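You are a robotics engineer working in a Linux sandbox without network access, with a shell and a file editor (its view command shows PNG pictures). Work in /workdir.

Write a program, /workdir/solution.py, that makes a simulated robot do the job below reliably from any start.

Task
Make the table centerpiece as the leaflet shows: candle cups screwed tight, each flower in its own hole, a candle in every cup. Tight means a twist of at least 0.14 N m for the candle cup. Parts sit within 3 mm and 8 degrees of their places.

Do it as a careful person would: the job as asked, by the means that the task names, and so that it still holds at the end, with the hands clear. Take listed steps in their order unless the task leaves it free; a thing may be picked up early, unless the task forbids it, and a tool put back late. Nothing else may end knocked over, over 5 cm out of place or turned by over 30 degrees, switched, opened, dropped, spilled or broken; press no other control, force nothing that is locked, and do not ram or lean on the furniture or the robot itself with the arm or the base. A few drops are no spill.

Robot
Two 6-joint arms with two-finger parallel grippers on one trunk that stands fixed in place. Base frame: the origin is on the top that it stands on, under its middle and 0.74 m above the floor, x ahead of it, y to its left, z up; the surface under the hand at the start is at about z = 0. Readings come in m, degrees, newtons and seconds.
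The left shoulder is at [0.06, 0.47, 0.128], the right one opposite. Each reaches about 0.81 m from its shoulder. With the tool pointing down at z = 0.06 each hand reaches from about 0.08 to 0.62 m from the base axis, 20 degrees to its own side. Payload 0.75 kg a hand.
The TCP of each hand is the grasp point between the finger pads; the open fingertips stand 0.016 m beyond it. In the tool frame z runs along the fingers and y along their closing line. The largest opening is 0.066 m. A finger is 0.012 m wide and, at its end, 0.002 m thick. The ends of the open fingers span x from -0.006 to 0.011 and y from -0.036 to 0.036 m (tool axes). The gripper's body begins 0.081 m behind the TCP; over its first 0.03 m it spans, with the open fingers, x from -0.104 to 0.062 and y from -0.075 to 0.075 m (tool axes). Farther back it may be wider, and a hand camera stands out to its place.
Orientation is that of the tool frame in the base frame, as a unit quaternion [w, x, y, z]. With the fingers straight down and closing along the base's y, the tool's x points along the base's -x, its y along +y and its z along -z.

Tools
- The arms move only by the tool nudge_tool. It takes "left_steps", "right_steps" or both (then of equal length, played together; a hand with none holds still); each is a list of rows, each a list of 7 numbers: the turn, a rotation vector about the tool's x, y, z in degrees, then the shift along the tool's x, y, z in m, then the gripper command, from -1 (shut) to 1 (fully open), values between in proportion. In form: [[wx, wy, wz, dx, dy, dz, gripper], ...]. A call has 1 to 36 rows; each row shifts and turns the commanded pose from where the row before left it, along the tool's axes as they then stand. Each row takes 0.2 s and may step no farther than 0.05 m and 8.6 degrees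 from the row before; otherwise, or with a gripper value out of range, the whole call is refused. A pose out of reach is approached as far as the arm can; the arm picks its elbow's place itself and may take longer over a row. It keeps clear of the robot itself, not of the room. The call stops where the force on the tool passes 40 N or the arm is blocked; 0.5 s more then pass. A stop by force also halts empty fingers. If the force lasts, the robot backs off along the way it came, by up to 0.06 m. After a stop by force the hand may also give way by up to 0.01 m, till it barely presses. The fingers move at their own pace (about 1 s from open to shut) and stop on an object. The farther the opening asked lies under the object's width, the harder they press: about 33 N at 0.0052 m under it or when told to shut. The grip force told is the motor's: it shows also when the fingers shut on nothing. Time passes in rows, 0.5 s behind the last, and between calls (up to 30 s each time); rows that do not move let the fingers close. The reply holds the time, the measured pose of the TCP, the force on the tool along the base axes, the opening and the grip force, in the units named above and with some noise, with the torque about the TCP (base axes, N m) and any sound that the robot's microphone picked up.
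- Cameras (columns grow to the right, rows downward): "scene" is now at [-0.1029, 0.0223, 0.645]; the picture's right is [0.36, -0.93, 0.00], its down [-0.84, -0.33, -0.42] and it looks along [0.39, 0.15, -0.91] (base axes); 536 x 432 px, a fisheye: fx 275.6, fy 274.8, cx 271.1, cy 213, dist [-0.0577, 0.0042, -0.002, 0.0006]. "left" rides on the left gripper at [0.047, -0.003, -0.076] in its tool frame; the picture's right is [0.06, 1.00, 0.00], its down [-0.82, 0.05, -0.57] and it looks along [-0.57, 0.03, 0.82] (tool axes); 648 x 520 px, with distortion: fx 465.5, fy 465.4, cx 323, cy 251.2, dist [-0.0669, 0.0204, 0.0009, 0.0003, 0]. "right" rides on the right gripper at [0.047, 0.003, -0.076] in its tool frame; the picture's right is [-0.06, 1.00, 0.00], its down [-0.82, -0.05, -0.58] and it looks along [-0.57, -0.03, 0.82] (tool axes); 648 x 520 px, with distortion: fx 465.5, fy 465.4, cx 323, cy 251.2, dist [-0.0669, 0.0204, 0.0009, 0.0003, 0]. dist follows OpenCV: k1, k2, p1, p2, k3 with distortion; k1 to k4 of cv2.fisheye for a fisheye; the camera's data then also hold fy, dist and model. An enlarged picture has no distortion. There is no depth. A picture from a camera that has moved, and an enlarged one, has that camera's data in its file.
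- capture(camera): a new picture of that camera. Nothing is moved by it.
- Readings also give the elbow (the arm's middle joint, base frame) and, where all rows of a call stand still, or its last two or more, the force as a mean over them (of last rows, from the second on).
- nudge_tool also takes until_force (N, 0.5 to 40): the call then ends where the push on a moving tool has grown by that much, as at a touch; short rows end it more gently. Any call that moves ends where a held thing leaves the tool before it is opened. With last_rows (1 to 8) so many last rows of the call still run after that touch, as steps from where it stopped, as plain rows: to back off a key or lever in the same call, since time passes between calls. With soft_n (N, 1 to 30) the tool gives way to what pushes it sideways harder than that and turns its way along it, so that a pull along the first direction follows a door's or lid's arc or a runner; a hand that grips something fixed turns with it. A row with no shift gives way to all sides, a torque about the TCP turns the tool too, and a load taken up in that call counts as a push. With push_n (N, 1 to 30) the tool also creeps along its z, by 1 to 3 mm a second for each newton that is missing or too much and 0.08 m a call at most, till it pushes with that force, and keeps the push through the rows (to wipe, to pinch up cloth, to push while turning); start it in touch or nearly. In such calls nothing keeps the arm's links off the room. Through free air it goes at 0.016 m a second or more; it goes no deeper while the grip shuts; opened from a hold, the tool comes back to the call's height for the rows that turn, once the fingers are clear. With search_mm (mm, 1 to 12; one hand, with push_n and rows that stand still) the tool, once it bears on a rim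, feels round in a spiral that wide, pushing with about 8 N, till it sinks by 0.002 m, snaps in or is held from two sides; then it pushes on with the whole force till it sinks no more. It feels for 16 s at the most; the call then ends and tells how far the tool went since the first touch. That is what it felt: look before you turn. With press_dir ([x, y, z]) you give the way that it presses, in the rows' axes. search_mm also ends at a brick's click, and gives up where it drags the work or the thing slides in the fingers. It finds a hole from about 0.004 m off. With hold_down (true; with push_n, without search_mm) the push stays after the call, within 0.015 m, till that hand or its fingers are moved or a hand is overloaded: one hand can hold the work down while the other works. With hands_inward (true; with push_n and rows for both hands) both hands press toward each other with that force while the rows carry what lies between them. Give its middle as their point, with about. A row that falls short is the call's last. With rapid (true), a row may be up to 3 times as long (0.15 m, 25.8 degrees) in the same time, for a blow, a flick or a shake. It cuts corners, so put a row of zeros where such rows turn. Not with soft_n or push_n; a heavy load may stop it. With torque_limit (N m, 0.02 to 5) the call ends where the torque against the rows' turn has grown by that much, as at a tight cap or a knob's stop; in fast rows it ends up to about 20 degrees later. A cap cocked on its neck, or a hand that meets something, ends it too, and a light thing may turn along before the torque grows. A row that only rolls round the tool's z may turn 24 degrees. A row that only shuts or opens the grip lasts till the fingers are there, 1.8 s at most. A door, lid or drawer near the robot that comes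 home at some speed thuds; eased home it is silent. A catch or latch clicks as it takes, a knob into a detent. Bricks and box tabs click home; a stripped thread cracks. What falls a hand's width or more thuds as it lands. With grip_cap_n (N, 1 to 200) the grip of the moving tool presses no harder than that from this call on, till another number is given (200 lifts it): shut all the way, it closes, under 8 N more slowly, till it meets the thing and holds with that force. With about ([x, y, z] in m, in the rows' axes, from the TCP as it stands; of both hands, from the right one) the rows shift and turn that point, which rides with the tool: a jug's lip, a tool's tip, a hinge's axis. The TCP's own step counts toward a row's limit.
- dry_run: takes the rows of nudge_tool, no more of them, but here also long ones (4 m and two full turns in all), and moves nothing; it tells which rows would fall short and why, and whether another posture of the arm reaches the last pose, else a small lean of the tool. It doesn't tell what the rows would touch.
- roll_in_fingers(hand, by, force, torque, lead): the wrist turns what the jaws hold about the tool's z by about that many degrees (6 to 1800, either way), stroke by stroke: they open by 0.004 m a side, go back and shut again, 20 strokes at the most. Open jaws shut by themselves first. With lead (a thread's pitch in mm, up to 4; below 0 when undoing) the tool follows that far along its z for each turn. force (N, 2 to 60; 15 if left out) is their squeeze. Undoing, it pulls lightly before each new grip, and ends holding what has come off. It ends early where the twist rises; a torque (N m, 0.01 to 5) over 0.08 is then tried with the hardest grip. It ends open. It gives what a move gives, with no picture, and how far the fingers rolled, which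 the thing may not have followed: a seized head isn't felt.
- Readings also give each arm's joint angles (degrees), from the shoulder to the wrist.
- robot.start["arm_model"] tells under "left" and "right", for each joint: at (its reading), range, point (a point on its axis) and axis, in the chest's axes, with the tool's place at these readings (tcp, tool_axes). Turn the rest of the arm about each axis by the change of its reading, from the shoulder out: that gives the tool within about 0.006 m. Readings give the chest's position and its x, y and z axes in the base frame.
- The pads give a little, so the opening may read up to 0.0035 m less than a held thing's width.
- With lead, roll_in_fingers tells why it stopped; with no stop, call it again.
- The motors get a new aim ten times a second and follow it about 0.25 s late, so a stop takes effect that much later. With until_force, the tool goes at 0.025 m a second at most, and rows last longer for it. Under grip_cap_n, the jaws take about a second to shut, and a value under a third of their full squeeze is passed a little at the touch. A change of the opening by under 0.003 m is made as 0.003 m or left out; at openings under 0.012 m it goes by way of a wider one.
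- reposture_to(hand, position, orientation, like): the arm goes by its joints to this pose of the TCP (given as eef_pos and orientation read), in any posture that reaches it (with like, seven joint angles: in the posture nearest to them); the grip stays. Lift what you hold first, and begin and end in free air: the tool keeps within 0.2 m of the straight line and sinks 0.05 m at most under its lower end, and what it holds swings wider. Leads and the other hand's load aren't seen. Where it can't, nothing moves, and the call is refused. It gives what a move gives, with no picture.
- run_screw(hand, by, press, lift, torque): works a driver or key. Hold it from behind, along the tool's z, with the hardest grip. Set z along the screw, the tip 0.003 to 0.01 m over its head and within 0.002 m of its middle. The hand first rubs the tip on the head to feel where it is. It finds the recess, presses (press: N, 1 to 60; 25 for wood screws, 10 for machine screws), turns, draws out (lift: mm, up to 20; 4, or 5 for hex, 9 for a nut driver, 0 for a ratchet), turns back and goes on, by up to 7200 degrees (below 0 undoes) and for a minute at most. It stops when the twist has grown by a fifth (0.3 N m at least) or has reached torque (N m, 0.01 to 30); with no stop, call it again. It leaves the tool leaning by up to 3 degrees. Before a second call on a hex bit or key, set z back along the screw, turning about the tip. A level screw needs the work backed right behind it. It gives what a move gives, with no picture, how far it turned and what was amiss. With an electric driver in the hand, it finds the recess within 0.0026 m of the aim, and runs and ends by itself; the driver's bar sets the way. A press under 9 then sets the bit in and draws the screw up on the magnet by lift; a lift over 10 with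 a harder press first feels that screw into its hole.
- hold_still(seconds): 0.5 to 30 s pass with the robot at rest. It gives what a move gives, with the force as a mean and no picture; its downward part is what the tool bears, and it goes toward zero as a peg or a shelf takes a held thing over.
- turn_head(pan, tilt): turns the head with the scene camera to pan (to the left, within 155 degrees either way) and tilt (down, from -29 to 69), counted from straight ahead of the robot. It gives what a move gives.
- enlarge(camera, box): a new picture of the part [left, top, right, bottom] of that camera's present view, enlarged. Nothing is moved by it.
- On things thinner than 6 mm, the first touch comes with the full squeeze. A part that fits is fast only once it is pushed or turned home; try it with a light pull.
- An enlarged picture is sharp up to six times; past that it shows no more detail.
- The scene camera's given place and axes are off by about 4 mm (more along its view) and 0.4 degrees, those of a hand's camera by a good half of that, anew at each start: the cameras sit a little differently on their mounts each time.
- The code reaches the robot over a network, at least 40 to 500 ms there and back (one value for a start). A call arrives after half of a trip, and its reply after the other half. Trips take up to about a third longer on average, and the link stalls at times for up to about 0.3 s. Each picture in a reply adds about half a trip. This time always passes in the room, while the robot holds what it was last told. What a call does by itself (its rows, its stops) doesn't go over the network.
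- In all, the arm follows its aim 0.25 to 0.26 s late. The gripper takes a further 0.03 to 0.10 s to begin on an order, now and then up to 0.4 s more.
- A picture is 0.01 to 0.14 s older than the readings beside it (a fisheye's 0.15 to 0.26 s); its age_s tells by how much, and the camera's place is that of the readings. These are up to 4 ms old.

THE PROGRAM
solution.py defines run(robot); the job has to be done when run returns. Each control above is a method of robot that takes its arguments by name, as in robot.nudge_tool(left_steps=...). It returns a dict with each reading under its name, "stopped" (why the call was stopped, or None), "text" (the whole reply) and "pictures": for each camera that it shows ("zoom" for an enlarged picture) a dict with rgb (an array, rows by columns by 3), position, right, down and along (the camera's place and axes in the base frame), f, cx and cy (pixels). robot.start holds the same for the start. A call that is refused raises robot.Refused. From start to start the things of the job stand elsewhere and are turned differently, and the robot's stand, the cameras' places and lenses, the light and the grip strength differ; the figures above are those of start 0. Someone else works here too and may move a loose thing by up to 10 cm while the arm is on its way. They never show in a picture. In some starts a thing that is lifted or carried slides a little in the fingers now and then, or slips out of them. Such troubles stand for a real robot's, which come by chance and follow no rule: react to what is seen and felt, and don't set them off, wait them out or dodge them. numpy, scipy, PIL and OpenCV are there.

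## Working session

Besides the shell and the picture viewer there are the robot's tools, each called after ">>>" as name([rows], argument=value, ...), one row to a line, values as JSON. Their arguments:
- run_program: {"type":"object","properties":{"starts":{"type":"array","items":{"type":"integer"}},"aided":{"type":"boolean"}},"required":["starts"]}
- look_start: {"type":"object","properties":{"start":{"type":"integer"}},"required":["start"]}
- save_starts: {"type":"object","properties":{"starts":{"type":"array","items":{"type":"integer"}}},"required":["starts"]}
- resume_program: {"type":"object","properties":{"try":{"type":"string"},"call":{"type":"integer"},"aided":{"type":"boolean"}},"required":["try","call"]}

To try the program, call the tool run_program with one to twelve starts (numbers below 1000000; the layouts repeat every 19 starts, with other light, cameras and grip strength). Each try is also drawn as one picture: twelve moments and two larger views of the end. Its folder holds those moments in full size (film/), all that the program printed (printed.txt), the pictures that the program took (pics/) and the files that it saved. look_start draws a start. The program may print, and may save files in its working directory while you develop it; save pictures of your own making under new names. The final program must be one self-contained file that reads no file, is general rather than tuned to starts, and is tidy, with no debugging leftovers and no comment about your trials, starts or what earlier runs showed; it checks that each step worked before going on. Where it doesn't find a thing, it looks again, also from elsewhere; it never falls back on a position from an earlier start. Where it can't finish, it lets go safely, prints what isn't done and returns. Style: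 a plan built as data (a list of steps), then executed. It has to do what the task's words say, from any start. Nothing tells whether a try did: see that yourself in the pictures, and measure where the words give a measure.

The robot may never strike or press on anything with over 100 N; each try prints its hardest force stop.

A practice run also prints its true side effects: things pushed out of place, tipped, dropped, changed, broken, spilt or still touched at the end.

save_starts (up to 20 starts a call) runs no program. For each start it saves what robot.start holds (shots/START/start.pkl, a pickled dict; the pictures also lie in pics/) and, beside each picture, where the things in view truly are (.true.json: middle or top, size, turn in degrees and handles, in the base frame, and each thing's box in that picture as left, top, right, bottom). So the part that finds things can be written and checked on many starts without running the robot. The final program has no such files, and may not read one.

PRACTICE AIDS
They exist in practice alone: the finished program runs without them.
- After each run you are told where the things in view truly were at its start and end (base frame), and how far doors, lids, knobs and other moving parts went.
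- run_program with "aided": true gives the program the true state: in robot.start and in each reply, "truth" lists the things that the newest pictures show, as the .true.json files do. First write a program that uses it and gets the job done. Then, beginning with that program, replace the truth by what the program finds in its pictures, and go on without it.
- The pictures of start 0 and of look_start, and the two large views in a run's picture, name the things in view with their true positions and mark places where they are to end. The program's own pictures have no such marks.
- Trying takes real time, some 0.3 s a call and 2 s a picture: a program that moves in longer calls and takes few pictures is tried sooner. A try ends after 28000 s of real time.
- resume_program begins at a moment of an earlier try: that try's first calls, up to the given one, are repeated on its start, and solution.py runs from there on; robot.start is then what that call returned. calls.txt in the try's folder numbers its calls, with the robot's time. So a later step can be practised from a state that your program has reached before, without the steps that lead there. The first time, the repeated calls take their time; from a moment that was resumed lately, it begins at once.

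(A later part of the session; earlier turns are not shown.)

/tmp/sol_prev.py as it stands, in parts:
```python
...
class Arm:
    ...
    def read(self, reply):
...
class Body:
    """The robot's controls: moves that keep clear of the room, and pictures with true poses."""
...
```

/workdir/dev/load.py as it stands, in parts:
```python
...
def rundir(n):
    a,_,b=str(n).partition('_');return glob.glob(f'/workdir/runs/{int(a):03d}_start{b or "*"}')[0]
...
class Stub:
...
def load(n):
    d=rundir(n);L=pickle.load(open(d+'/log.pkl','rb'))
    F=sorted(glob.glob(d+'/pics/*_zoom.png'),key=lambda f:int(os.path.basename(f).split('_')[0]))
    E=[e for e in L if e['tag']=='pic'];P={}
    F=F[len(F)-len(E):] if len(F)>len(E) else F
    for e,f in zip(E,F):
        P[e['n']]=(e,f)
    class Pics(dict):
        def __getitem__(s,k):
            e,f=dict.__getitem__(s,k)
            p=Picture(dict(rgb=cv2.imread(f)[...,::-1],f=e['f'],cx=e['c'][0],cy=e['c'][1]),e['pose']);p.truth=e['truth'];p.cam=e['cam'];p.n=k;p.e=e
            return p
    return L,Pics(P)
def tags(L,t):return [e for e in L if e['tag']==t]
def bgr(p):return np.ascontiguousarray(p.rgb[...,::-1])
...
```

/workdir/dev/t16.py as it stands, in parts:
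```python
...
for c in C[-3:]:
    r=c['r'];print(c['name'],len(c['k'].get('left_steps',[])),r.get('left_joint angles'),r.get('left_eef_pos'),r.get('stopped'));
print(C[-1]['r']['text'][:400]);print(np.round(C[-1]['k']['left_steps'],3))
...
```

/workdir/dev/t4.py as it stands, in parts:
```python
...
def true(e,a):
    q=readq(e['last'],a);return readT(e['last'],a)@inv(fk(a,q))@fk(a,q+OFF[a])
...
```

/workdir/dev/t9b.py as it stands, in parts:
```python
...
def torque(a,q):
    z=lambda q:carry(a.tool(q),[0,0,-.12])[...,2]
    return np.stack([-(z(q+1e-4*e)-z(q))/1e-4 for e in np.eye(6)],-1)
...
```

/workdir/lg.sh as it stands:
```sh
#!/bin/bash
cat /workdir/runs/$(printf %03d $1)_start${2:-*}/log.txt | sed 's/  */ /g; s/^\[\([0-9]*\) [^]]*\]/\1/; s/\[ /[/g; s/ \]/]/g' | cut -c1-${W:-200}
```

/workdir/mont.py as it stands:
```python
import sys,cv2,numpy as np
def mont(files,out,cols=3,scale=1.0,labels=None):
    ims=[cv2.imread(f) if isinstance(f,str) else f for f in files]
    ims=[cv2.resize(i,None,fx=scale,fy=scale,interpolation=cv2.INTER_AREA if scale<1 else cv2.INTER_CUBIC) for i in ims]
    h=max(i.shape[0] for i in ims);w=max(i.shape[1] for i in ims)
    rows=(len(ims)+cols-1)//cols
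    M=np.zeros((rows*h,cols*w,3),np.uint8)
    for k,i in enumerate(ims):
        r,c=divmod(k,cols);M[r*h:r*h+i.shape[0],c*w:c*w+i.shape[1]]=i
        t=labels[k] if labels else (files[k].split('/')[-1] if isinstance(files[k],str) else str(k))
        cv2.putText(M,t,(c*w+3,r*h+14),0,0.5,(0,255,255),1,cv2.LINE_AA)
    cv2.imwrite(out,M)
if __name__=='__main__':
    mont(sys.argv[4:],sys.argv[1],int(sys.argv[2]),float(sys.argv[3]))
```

>>> resume_program(try="019_start2", call=186, aided=true)

```text
start 2: the program ran to its end; ended at 239 s after 9 calls; force stops 0; side effects: none; picture: runs/021_start2/film.png
truly, at the start (base frame, m): moss planter middle [0.36, -0.03, 0.028], turned -90.0 degrees; rose pick middle [0.227, 0.1, 0.013], turned 157.0 degrees; marigold pick middle [0.203, -0.169, 0.019], turned 41.0 degrees; hydrangea pick middle [0.222, -0.029, 0.02], turned 38.0 degrees; marigold pick middle [0.483, -0.101, 0.019], turned -73.0 degrees; rose pick middle [0.544, -0.253, 0.013], turned 158.0 degrees; rose pick middle [0.066, 0.167, 0.013], turned 16.0 degrees; hydrangea pick middle [0.386, -0.501, 0.02], turned -116.0 degrees; marigold pick middle [0.309, 0.455, 0.019], turned -30.0 degrees; hydrangea pick middle [0.179, -0.28, 0.02], turned -21.0 degrees; rose pick middle [0.198, -0.488, 0.013], turned 10.0 degrees; taper candle middle [0.49, 0.359, 0.071], turned -100.0 degrees; taper candle middle [0.48, 0.3, 0.071], turned -100.0 degrees; taper candle middle [0.47, 0.24, 0.071], turned -100.0 degrees; candle cup middle [0.41, -0.252, 0.02], turned -90.0 degrees; candle cup middle [0.525, -0.354, 0.02], turned 30.0 degrees
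truly, at the end (base frame, m): moss planter middle [0.36, -0.03, 0.028], turned -90.0 degrees; rose pick middle [0.227, 0.1, 0.013], turned 157.0 degrees; marigold pick middle [0.203, -0.169, 0.019], turned 41.0 degrees; hydrangea pick middle [0.222, -0.029, 0.02], turned 38.0 degrees; marigold pick middle [0.483, -0.101, 0.019], turned -73.0 degrees; rose pick middle [0.544, -0.253, 0.013], turned 158.0 degrees; rose pick middle [0.066, 0.167, 0.013], turned 16.0 degrees; hydrangea pick middle [0.386, -0.501, 0.02], turned -116.0 degrees; hydrangea pick middle [0.179, -0.28, 0.02], turned -21.0 degrees; rose pick middle [0.198, -0.488, 0.013], turned 10.0 degrees; taper candle middle [0.49, 0.359, 0.071], turned -100.0 degrees; taper candle middle [0.48, 0.3, 0.071], turned -100.0 degrees; taper candle middle [0.36, -0.132, 0.127], turned 149.0 degrees; candle cup middle [0.36, -0.132, 0.067], turned 28.0 degrees; candle cup middle [0.525, -0.354, 0.02], turned 30.0 degrees; candle cup middle [0.53, -0.428, 0.02], turned -65.0 degrees
[67.1, 38.6, 0.0, 55.6, -17.7, 41.5, -155.3] [0.3588, -0.1342, 0.1665]
[67.1, 38.6, 0.0, 55.6, -17.7, 41.5, -155.3] [0.3588, -0.1342, 0.1666] [-1.3, 1.8, -1.0] None 
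[67.0, 38.6, 0.0, 59.6, -19.7, 37.1, -152.9] [0.3594, -0.1328, 0.1469] [1.0, -4.1, 2.1] None 
[67.1, 38.6, 0.0, 59.5, -19.6, 38.0, -153.2] [0.3591, -0.1314, 0.1457] [-2.2, 6.2, -1.4] None 
[67.1, 38.6, 0.0, 58.3, -18.9, 39.5, -154.0] [0.3589, -0.1313, 0.1511] [-1.8, 4.8, -3.0] None 
[67.1, 38.6, 0.0, 56.8, -18.3, 41.1, -154.9] [0.3591, -0.1314, 0.1591] [-2.1, 4.9, -2.9] None 
[67.1, 38.6, 0.0, 55.0, -17.5, 42.9, -155.9] [0.3591, -0.1321, 0.1687] [-1.5, 4.7, -2.2] None 
[67.1, 38.5, 0.0, 53.1, -16.8, 44.7, -156.8] [0.3591, -0.1326, 0.178] [-2.0, 4.5, -3.0] None 
[67.1, 38.5, 0.0, 55.0, -18.2, 41.6, -155.5] [0.3608, -0.1346, 0.1723] [5.1, -10.8, 1.4] None 
[67.1, 38.4, 0.0, 53.4, -16.6, 44.3, -156.9] [0.3587, -0.1331, 0.1788] [-2.8, 3.9, -2.3] None
```

```bash
cd /workdir && cat > solution.py <<'E'
def run(robot):
    rows=[[0,0,0,.15,0,-.13,-1],[0,0,0,7.5,0,-6.5,-1],[0,0,0,0,0,0,-1],[0,0,0,0,0,0,-.06],[0,0,0,.15,0,-.13,-.06],[0,0,0,7.5,0,-6.5,-.06],[0,0,0,7.5,0,-6.5,-.06]]
    rows=[r[:3]+[x/1000 for x in r[3:6]]+r[6:] for r in rows]
    r=robot.start;print(r['left_joint angles'],r['left_eef_pos'])
    for row in rows:
        r=robot.nudge_tool(left_steps=[row]);print(r['left_joint angles'],r['left_eef_pos'],r['left_force'],r['stopped'],r['text'][:r['text'].find('time')])
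E
cat > dev/t17.py <<'E'
from load import *
L=pickle.load(open(rundir('19_2')+'/log.pkl','rb'))
for e in tags(L,'call')[-17:-1]:
    r=e['r'];k=e['k']
    if 'left_steps' in k:
        print(e['n'],{a:b for a,b in k.items() if a!='left_steps'},r['left_joint angles'],r['left_eef_pos'],r['text'][:r['text'].find('time')]);print((np.array(k['left_steps'])*[1,1,1,1e3,1e3,1e3,1])[:3,[1,3,5,6]].round(1).tolist())
E
cd dev; python3 t17.py
```

```text
171 {} [68.3, 42.7, 0.0, 34.8, -16.7, 60.4, -156.5] [0.3549, -0.1365, 0.2326] 
[[0.2, 19.2, -23.6, -1.0], [-0.0, 17.4, -18.0, -1.0], [0.0, 0.0, 0.0, -1.0]]
174 {} [67.3, 39.0, 0.0, 49.3, -15.9, 48.5, -158.3] [0.3569, -0.1338, 0.1926] 
[[1.7, 6.1, -10.3, -1.0], [-0.3, -8.4, 6.5, -1.0], [0.2, -6.7, 6.5, -1.0]]
175 {} [67.3, 39.0, 0.0, 49.3, -16.1, 48.5, -158.1] [0.3577, -0.1331, 0.1926] 
[[0.3, 1.6, -0.8, -1.0]]
176 {} [67.3, 39.0, 0.0, 49.3, -16.6, 48.4, -158.1] [0.3589, -0.1331, 0.1939] 
[[0.3, 1.0, 0.0, -1.0]]
177 {} [67.3, 38.9, 0.0, 49.3, -16.2, 48.2, -158.1] [0.3581, -0.134, 0.194] 
[[-0.1, -0.5, -0.0, -1.0]]
179 {} [67.2, 38.8, 0.0, 51.3, -16.6, 46.6, -157.2] [0.3589, -0.1325, 0.185] 
[[-0.1, -2.8, 2.3, -1.0], [-0.0, -1.3, 1.1, -1.0], [-0.0, -1.3, 1.1, -1.0]]
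180 {} [67.1, 38.9, 0.0, 52.9, -17.2, 45.1, -156.6] [0.3593, -0.1322, 0.1752] 
[[0.0, -1.1, 1.3, -1.0], [-2.3, -20.7, 22.2, -1.0], [0.0, -1.3, 1.3, -1.0]]
181 {} [67.1, 39.1, 0.0, 53.7, -17.1, 43.8, -156.9] [0.3594, -0.1337, 0.1693] 
[[-0.0, -1.6, 1.5, -1.0], [0.0, -1.2, 1.2, -1.0], [0.0, -1.2, 1.2, -1.0]]
182 {} [67.1, 38.7, 0.0, 54.4, -17.1, 43.4, -156.7] [0.3581, -0.1328, 0.1696] 
[[2.2, 15.9, -19.0, -1.0], [-0.1, -1.6, 0.8, -1.0], [0.0, 0.0, 0.0, -1.0]]
183 {} [67.2, 38.6, 0.0, 55.1, -18.0, 42.2, -155.7] [0.3586, -0.134, 0.1689] 
[[-2.0, -18.0, 18.8, -1.0], [-0.1, -1.3, 1.4, -1.0], [-0.1, -1.3, 1.4, -1.0]]
184 {} [67.0, 38.6, 0.0, 55.6, -17.7, 41.3, -155.4] [0.3594, -0.1342, 0.1668] 
[[0.0, -0.5, 1.5, -1.0], [-0.2, -1.4, 1.1, -1.0], [-0.2, -1.4, 1.2, -1.0]]
186 {'grip_cap_n': 200} [67.1, 38.6, 0.0, 55.6, -17.7, 41.5, -155.3] [0.3591, -0.134, 0.1666] 
[[0.0, -0.0, 0.0, -0.1]]
```

>>> resume_program(try="019_start2", call=184, aided=true)

```text
start 2: the program ran to its end; ended at 236 s after 7 calls; force stops 0; side effects: none; picture: runs/022_start2/film.png
truly, at the start (base frame, m): moss planter middle [0.36, -0.03, 0.028], turned -90.0 degrees; rose pick middle [0.227, 0.1, 0.013], turned 157.0 degrees; marigold pick middle [0.203, -0.169, 0.019], turned 41.0 degrees; hydrangea pick middle [0.222, -0.029, 0.02], turned 38.0 degrees; marigold pick middle [0.483, -0.101, 0.019], turned -73.0 degrees; rose pick middle [0.544, -0.253, 0.013], turned 158.0 degrees; rose pick middle [0.066, 0.167, 0.013], turned 16.0 degrees; hydrangea pick middle [0.386, -0.501, 0.02], turned -116.0 degrees; marigold pick middle [0.309, 0.455, 0.019], turned -30.0 degrees; hydrangea pick middle [0.179, -0.28, 0.02], turned -21.0 degrees; rose pick middle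 [0.198, -0.488, 0.013], turned 10.0 degrees; taper candle middle [0.49, 0.359, 0.071], turned -100.0 degrees; taper candle middle [0.48, 0.3, 0.071], turned -100.0 degrees; taper candle middle [0.47, 0.24, 0.071], turned -100.0 degrees; candle cup middle [0.41, -0.252, 0.02], turned -90.0 degrees; candle cup middle [0.525, -0.354, 0.02], turned 30.0 degrees
truly, at the end (base frame, m): moss planter middle [0.36, -0.03, 0.028], turned -90.0 degrees; rose pick middle [0.227, 0.1, 0.013], turned 157.0 degrees; marigold pick middle [0.203, -0.169, 0.019], turned 41.0 degrees; hydrangea pick middle [0.222, -0.029, 0.02], turned 38.0 degrees; marigold pick middle [0.483, -0.101, 0.019], turned -73.0 degrees; rose pick middle [0.544, -0.253, 0.013], turned 158.0 degrees; rose pick middle [0.066, 0.167, 0.013], turned 16.0 degrees; hydrangea pick middle [0.386, -0.501, 0.02], turned -116.0 degrees; hydrangea pick middle [0.179, -0.28, 0.02], turned -21.0 degrees; rose pick middle [0.198, -0.488, 0.013], turned 10.0 degrees; taper candle middle [0.49, 0.359, 0.071], turned -100.0 degrees; taper candle middle [0.48, 0.3, 0.071], turned -100.0 degrees; taper candle middle [0.36, -0.132, 0.127], turned 149.0 degrees; candle cup middle [0.36, -0.132, 0.067], turned 28.0 degrees; candle cup middle [0.525, -0.354, 0.02], turned 30.0 degrees; candle cup middle [0.53, -0.428, 0.02], turned -65.0 degrees
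[67.0, 38.6, 0.0, 55.6, -17.7, 41.3, -155.4] [0.3591, -0.1344, 0.1667]
[67.0, 38.6, 0.0, 55.6, -17.6, 41.3, -155.4] [0.3591, -0.1344, 0.1667] [-0.3, -1.0, 10.5] None 
[67.0, 38.8, 0.0, 54.7, -16.7, 43.1, -156.2] [0.3584, -0.1328, 0.1669] [-3.1, 7.5, 2.7] None 
[67.0, 38.9, 0.0, 54.5, -16.7, 43.3, -156.3] [0.3584, -0.1328, 0.1669] [-3.2, 6.3, 2.6] None 
[67.0, 38.9, 0.0, 54.5, -16.6, 43.6, -156.3] [0.3579, -0.1323, 0.1664] [-2.3, 7.2, -3.0] None 
[67.0, 39.3, 0.0, 54.7, -17.0, 43.4, -156.2] [0.3589, -0.1321, 0.1605] [0.5, -1.9, 2.7] None 
[67.0, 39.6, 0.0, 53.6, -16.8, 44.8, -156.7] [0.3592, -0.1317, 0.1625] [-3.1, 9.2, -2.2] None 
[67.0, 39.6, 0.0, 51.5, -16.2, 46.7, -157.4] [0.3592, -0.1321, 0.1729] [-5.4, 9.5, -2.2] None
```

```bash
cd /workdir && cat > solution.py <<'E'
def run(robot):
    def show(t,r):print(t,r['left_joint angles'],r['left_eef_pos'],r['left_force'],r.get('stopped'),r['text'][:r['text'].find('time')])
    def go(row,**k):show(row,robot.nudge_tool(left_steps=[row[:3]+[x/1000 for x in row[3:6]]+row[6:]],**k))
    go([0,1,0,9,0,-8,-1])
    go([0,0,0,0,0,0,-.06],grip_cap_n=200)
    go([0,0,0,.15,0,-.13,-.06])
    r=robot.hold_still(seconds=.5);p=r['left_eef_pos']
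    show('rep',robot.reposture_to(hand='left',position=[p[0],p[1],p[2]+.012],orientation=r['left_orientation'],like=r['left_joint angles']))
    go([0,0,0,.15,0,-.13,-.06])
    go([0,0,0,0,0,0,-1],grip_cap_n=12)
    go([0,0,0,-7.5,0,6.5,-1]);go([0,0,0,-7.5,0,6.5,-1])
    go([0,0,0,0,0,0,-.06])
    go([0,0,0,.15,0,-.13,-.06])
E
```

```text
(no output)
```

>>> resume_program(try="019_start2", call=184, aided=true)

```text
start 2: the program ran to its end; ended at 242 s after 11 calls; force stops 0; side effects: none; picture: runs/023_start2/film.png
truly, at the start (base frame, m): moss planter middle [0.36, -0.03, 0.028], turned -90.0 degrees; rose pick middle [0.227, 0.1, 0.013], turned 157.0 degrees; marigold pick middle [0.203, -0.169, 0.019], turned 41.0 degrees; hydrangea pick middle [0.222, -0.029, 0.02], turned 38.0 degrees; marigold pick middle [0.483, -0.101, 0.019], turned -73.0 degrees; rose pick middle [0.544, -0.253, 0.013], turned 158.0 degrees; rose pick middle [0.066, 0.167, 0.013], turned 16.0 degrees; hydrangea pick middle [0.386, -0.501, 0.02], turned -116.0 degrees; marigold pick middle [0.309, 0.455, 0.019], turned -30.0 degrees; hydrangea pick middle [0.179, -0.28, 0.02], turned -21.0 degrees; rose pick middle [0.198, -0.488, 0.013], turned 10.0 degrees; taper candle middle [0.49, 0.359, 0.071], turned -100.0 degrees; taper candle middle [0.48, 0.3, 0.071], turned -100.0 degrees; taper candle middle [0.47, 0.24, 0.071], turned -100.0 degrees; candle cup middle [0.41, -0.252, 0.02], turned -90.0 degrees; candle cup middle [0.525, -0.354, 0.02], turned 30.0 degrees
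truly, at the end (base frame, m): moss planter middle [0.36, -0.03, 0.028], turned -90.0 degrees; rose pick middle [0.227, 0.1, 0.013], turned 157.0 degrees; marigold pick middle [0.203, -0.169, 0.019], turned 41.0 degrees; hydrangea pick middle [0.222, -0.029, 0.02], turned 38.0 degrees; marigold pick middle [0.483, -0.101, 0.019], turned -73.0 degrees; rose pick middle [0.544, -0.253, 0.013], turned 158.0 degrees; rose pick middle [0.066, 0.167, 0.013], turned 16.0 degrees; hydrangea pick middle [0.386, -0.501, 0.02], turned -116.0 degrees; hydrangea pick middle [0.179, -0.28, 0.02], turned -21.0 degrees; rose pick middle [0.198, -0.488, 0.013], turned 10.0 degrees; taper candle middle [0.49, 0.359, 0.071], turned -100.0 degrees; taper candle middle [0.48, 0.3, 0.071], turned -100.0 degrees; taper candle middle [0.36, -0.132, 0.127], turned 151.0 degrees; candle cup middle [0.36, -0.132, 0.067], turned 28.0 degrees; candle cup middle [0.525, -0.354, 0.02], turned 30.0 degrees; candle cup middle [0.53, -0.428, 0.02], turned -65.0 degrees
[0, 1, 0, 9, 0, -8, -1] [67.2, 38.6, 0.0, 55.6, -18.1, 41.7, -154.9] [0.3588, -0.134, 0.1667] [-0.4, 1.2, 5.0] None 
[0, 0, 0, 0, 0, 0, -0.06] [67.2, 38.6, 0.0, 55.6, -18.1, 41.9, -154.8] [0.3587, -0.1336, 0.1666] [-0.7, 1.3, -0.9] None 
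[0, 0, 0, 0.15, 0, -0.13, -0.06] [67.2, 39.1, 0.0, 55.5, -17.9, 42.3, -155.0] [0.3585, -0.1328, 0.1596] [-2.7, 5.5, -0.8] None 
rep [67.2, 39.3, 0.0, 54.6, -17.3, 44.3, -155.7] [0.3577, -0.1305, 0.1591] [-3.0, 8.5, -1.2] None 
[0, 0, 0, 0.15, 0, -0.13, -0.06] [67.2, 39.6, 0.0, 54.1, -17.2, 44.5, -155.8] [0.3579, -0.1314, 0.1592] [-4.7, 9.5, -2.0] None 
[0, 0, 0, 0, 0, 0, -1] [67.2, 39.7, 0.0, 53.8, -16.8, 44.8, -156.3] [0.3574, -0.1317, 0.1595] [-3.2, 9.5, -0.8] None 
[0, 0, 0, -7.5, 0, 6.5, -1] [67.3, 39.8, 0.0, 54.5, -18.0, 42.8, -155.0] [0.3589, -0.1348, 0.1583] [2.9, -7.1, 9.1] None 
[0, 0, 0, -7.5, 0, 6.5, -1] [67.2, 39.4, 0.0, 56.7, -18.7, 40.5, -154.4] [0.359, -0.1339, 0.1518] [3.0, -7.3, 10.7] None 
[0, 0, 0, 0, 0, 0, -0.06] [67.2, 39.4, 0.0, 56.8, -18.5, 40.6, -154.5] [0.3585, -0.1338, 0.1509] [-1.6, 2.6, -0.4] None 
[0, 0, 0, 0.15, 0, -0.13, -0.06] [67.2, 39.4, 0.0, 57.6, -18.5, 40.7, -154.5] [0.3575, -0.1313, 0.1442] [0.6, -1.3, 2.1] None
```

```bash
cd /workdir
cat > dev/t17.py <<'E'
from load import *
ims=[]
for r in('17_2','17_6','17_8'):
    L,P=load(r);ks=[k for k in P.keys()]
    print(r,ks[-6:])
    for k in ks[-5:-3]:ims.append(cv2.resize(bgr(P[k]),(480,400)))
cv2.imwrite('/workdir/v/a.png',np.vstack([np.hstack(ims[0::2]),np.hstack(ims[1::2])]))
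E
cd dev; python3 t17.py
```

```text
17_2 [42, 45, 51, 60, 73, 77]
17_6 [44, 47, 49, 58, 71, 75]
17_8 [47, 50, 57, 66, 79, 83]
```

View /workdir/v/a.png

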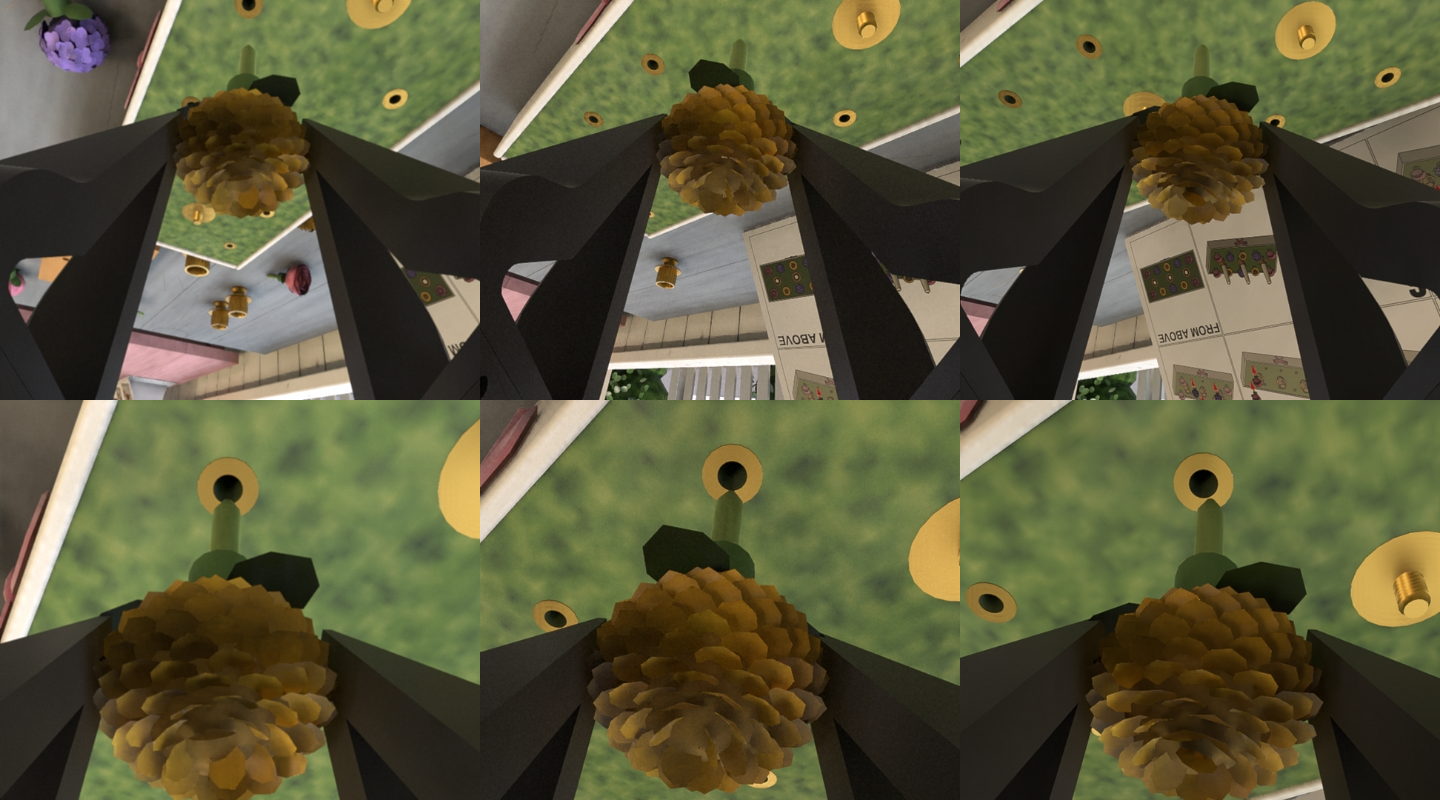

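```bash
cd /workdir && cp /tmp/sol_prev.py solution.py && ls shots/2 shots/2/pics && python3 -c "
import json;d=json.load(open('shots/2/pics/000_scene.true.json'));print(type(d));T=d if isinstance(d,list) else d['things'];print([t for t in T if 'rack' in t['name'] or 'planter' in t['name']][:3]);print([t['name'] for t in T])"; cat dev/t12.py; cat dev/t16.py dev/t15.py
```

```text
shots/2:
pics
start.pkl

shots/2/pics:
000_left.json
000_left.png
000_left.true.json
000_right.json
000_right.png
000_right.true.json
000_scene.json
000_scene.png
000_scene.true.json
<class 'dict'>
[{'name': 'moss planter', 'centre': [0.36, -0.03, 0.028], 'size': [0.352, 0.168, 0.056], 'yaw': -90.0, 'tilt': 0, 'foot_top_z': [0.0, 0.056], 'box': [176, 104, 315, 182]}]
['moss planter', 'rose pick', 'marigold pick', 'hydrangea pick', 'marigold pick', 'rose pick', 'rose pick', 'hydrangea pick', 'marigold pick', 'hydrangea pick', 'rose pick', 'taper candle', 'taper candle', 'taper candle', 'candle cup', 'candle cup']
from load import *
ims=[]
for d in DATA:
    L,P=load(d);S=[P[k] for k in P if P[k].cam=='scene'][-7:-1];b,r=room_of(d,L);t0=time.time()
    r.racks=find_racks(S,r);lf=find_leaflet(S,r);r.leaflet=[lf] if lf else [];t1=time.time()
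    T=recognise(S,r);sh=truth_shift(L);o=[];used=[]
    for t in tags(L,'truth')[0]['things']:
        if t['name'] not in SH:continue
        c,e,a=compare(T,t,sh);used.append(c)
        if c is None:o.append('MISS %s %s'%(t['name'][:3],t['centre'][:2]))
        elif c.shape is not SH[t['name']]:o.append('WRONG %s q%.2f'%(t['name'][:8],c.quality))
        elif length(e)>8 or abs(a)>20:o.append('%s t%d e%.0f a%.0f q%.2f'%(t['name'][:3],t['tilt'],length(e),a,c.quality))
    o+=['EXTRA %s %s q%.2f'%(c.shape.name,c.middle[:2].round(2),c.quality) for c in T if c not in used and c.shape is not CUP]
    print(d,len(r.racks),len(r.leaflet),len(T),'%.1f %.1f'%(t1-t0,time.time()-t1),'medq %.2f'%np.median([c.quality for c in T]),'; '.join(o))
    if d in sys.argv[1:]:ims+=[draw(bgr(p).copy(),p,T,r.racks+r.leaflet) for p in S]
if ims:mont(ims,'/workdir/v/a.png',3)
from load import *
L,P=load('19_2');C=tags(L,'call')
for c in C[-3:]:
    r=c['r'];print(c['name'],len(c['k'].get('left_steps',[])),r.get('left_joint angles'),r.get('left_eef_pos'),r.get('stopped'));
print(C[-1]['r']['text'][:400]);print(np.round(C[-1]['k']['left_steps'],3))
b=Surveyor(Stub(2));print(b.arms[0].low/DEG,b.arms[0].high/DEG)
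from load import *
for S in (ROSE,HYDRANGEA,CUP,CANDLE):
    t=time.time();C=pass_costs(S);print(S.name,round(time.time()-t,1))
    for g,row in zip(S.grips,C):
        if S is not HYDRANGEA or g.station<.03:print('%3d %4d'%(g.station*1e3,g.angle),''.join('.' if not np.isfinite(c) else str(int((c-1)*10)) for c in row))
```

```bash
cd /workdir && cat > dev/t18.py <<'E'
from load import *
import glob
for d in sorted(glob.glob('/workdir/runs/016_*')):
    L=pickle.load(open(d+'/log.pkl','rb'));b=Body(Stub(2));o=[]
    for a in b.arms:
        T=[]
        for e in tags(L,'call'):
            if a.side+'_steps' in e['k']:a.read(e['r']);T.append(a.torque@a.told[:3,2])
        o.append(np.percentile(T,[0,10,90,100]).round(2))
    print(d[-12:],*o)
L=pickle.load(open(rundir('19_2')+'/log.pkl','rb'))
print([k for k in tags(L,'call')[-1]['r'] if 'mean' in k])
E
cd dev; python3 t18.py; cd ..; W=110 ./lg.sh 19 2 | grep lag6 | sed -n '3,60p' | awk 'NR%4==0'
```

```text
s/016_start1 [-0.04 -0.02  0.02  0.04] [-0.04 -0.02  0.02  0.05]
/016_start11 [-0.06 -0.03  0.05  0.07] [-0.04 -0.03  0.03  0.05]
/016_start13 [-0.04 -0.03  0.03  0.05] [-0.05 -0.04  0.05  0.06]
/016_start16 [-0.06 -0.03  0.03  0.05] [-0.06 -0.02  0.02  0.06]
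/016_start18 [-0.08 -0.04  0.03  0.05] [-0.06 -0.04  0.04  0.06]
s/016_start3 [-0.04 -0.03  0.05  0.07] [-0.06 -0.04  0.02  0.05]
s/016_start6 [-0.01 -0.01  0.03  0.04] [-0.05 -0.04  0.04  0.05]
s/016_start7 [-0.05 -0.04  0.03  0.07] [-0.05 -0.02  0.03  0.06]
s/016_start8 [-0.05 -0.04  0.03  0.05] [-0.05 -0.01  0.03  0.06]
['left_mean force', 'right_mean force']
40 180 tip [-1. 1.9 4.7] lag6 0.39 w 0.0288 Fz 6.46 tz -0.029
58 345 tip [-1. -0.6 5.] lag6 0.00 w 0.0288 Fz 0.28 tz -0.040
62 369 tip [-0.9 -0.3 3.1] lag6 0.34 w 0.0288 Fz 0.9 tz -0.049
66 393 tip [-0.8 -0.1 2.9] lag6 0.26 w 0.0288 Fz 5.9 tz -0.040
70 417 tip [-0.7 -0.3 2.8] lag6 0.25 w 0.0288 Fz 0.6 tz -0.041
74 441 tip [-0.5 -0.4 2.7] lag6 0.43 w 0.0288 Fz 0.7 tz -0.040
78 465 tip [-0.5 -0.5 2.4] lag6 0.11 w 0.0288 Fz 7.6 tz -0.050
82 489 tip [-0.8 -0.6 2.3] lag6 0.13 w 0.0288 Fz -0.3 tz -0.029
86 513 tip [-0.5 0.3 1.3] lag6 0.38 w 0.0288 Fz -0.4 tz -0.060
90 537 tip [-0.5 -0. 1.9] lag6 0.37 w 0.0288 Fz 0.8 tz -0.050
94 561 tip [-0.4 -0.2 2.1] lag6 0.31 w 0.0288 Fz 0.4 tz -0.030
98 585 tip [-0.3 -0.3 2.2] lag6 0.20 w 0.0288 Fz -0.1 tz -0.030
109 606 tip [-0.5 -0.7 3.] lag6 -0.59 w 0.0294 Fz 0.0 tz 0.020
113 630 tip [-0.4 0.4 3.] lag6 -0.02 w 0.0288 Fz 0.4 tz -0.030
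```

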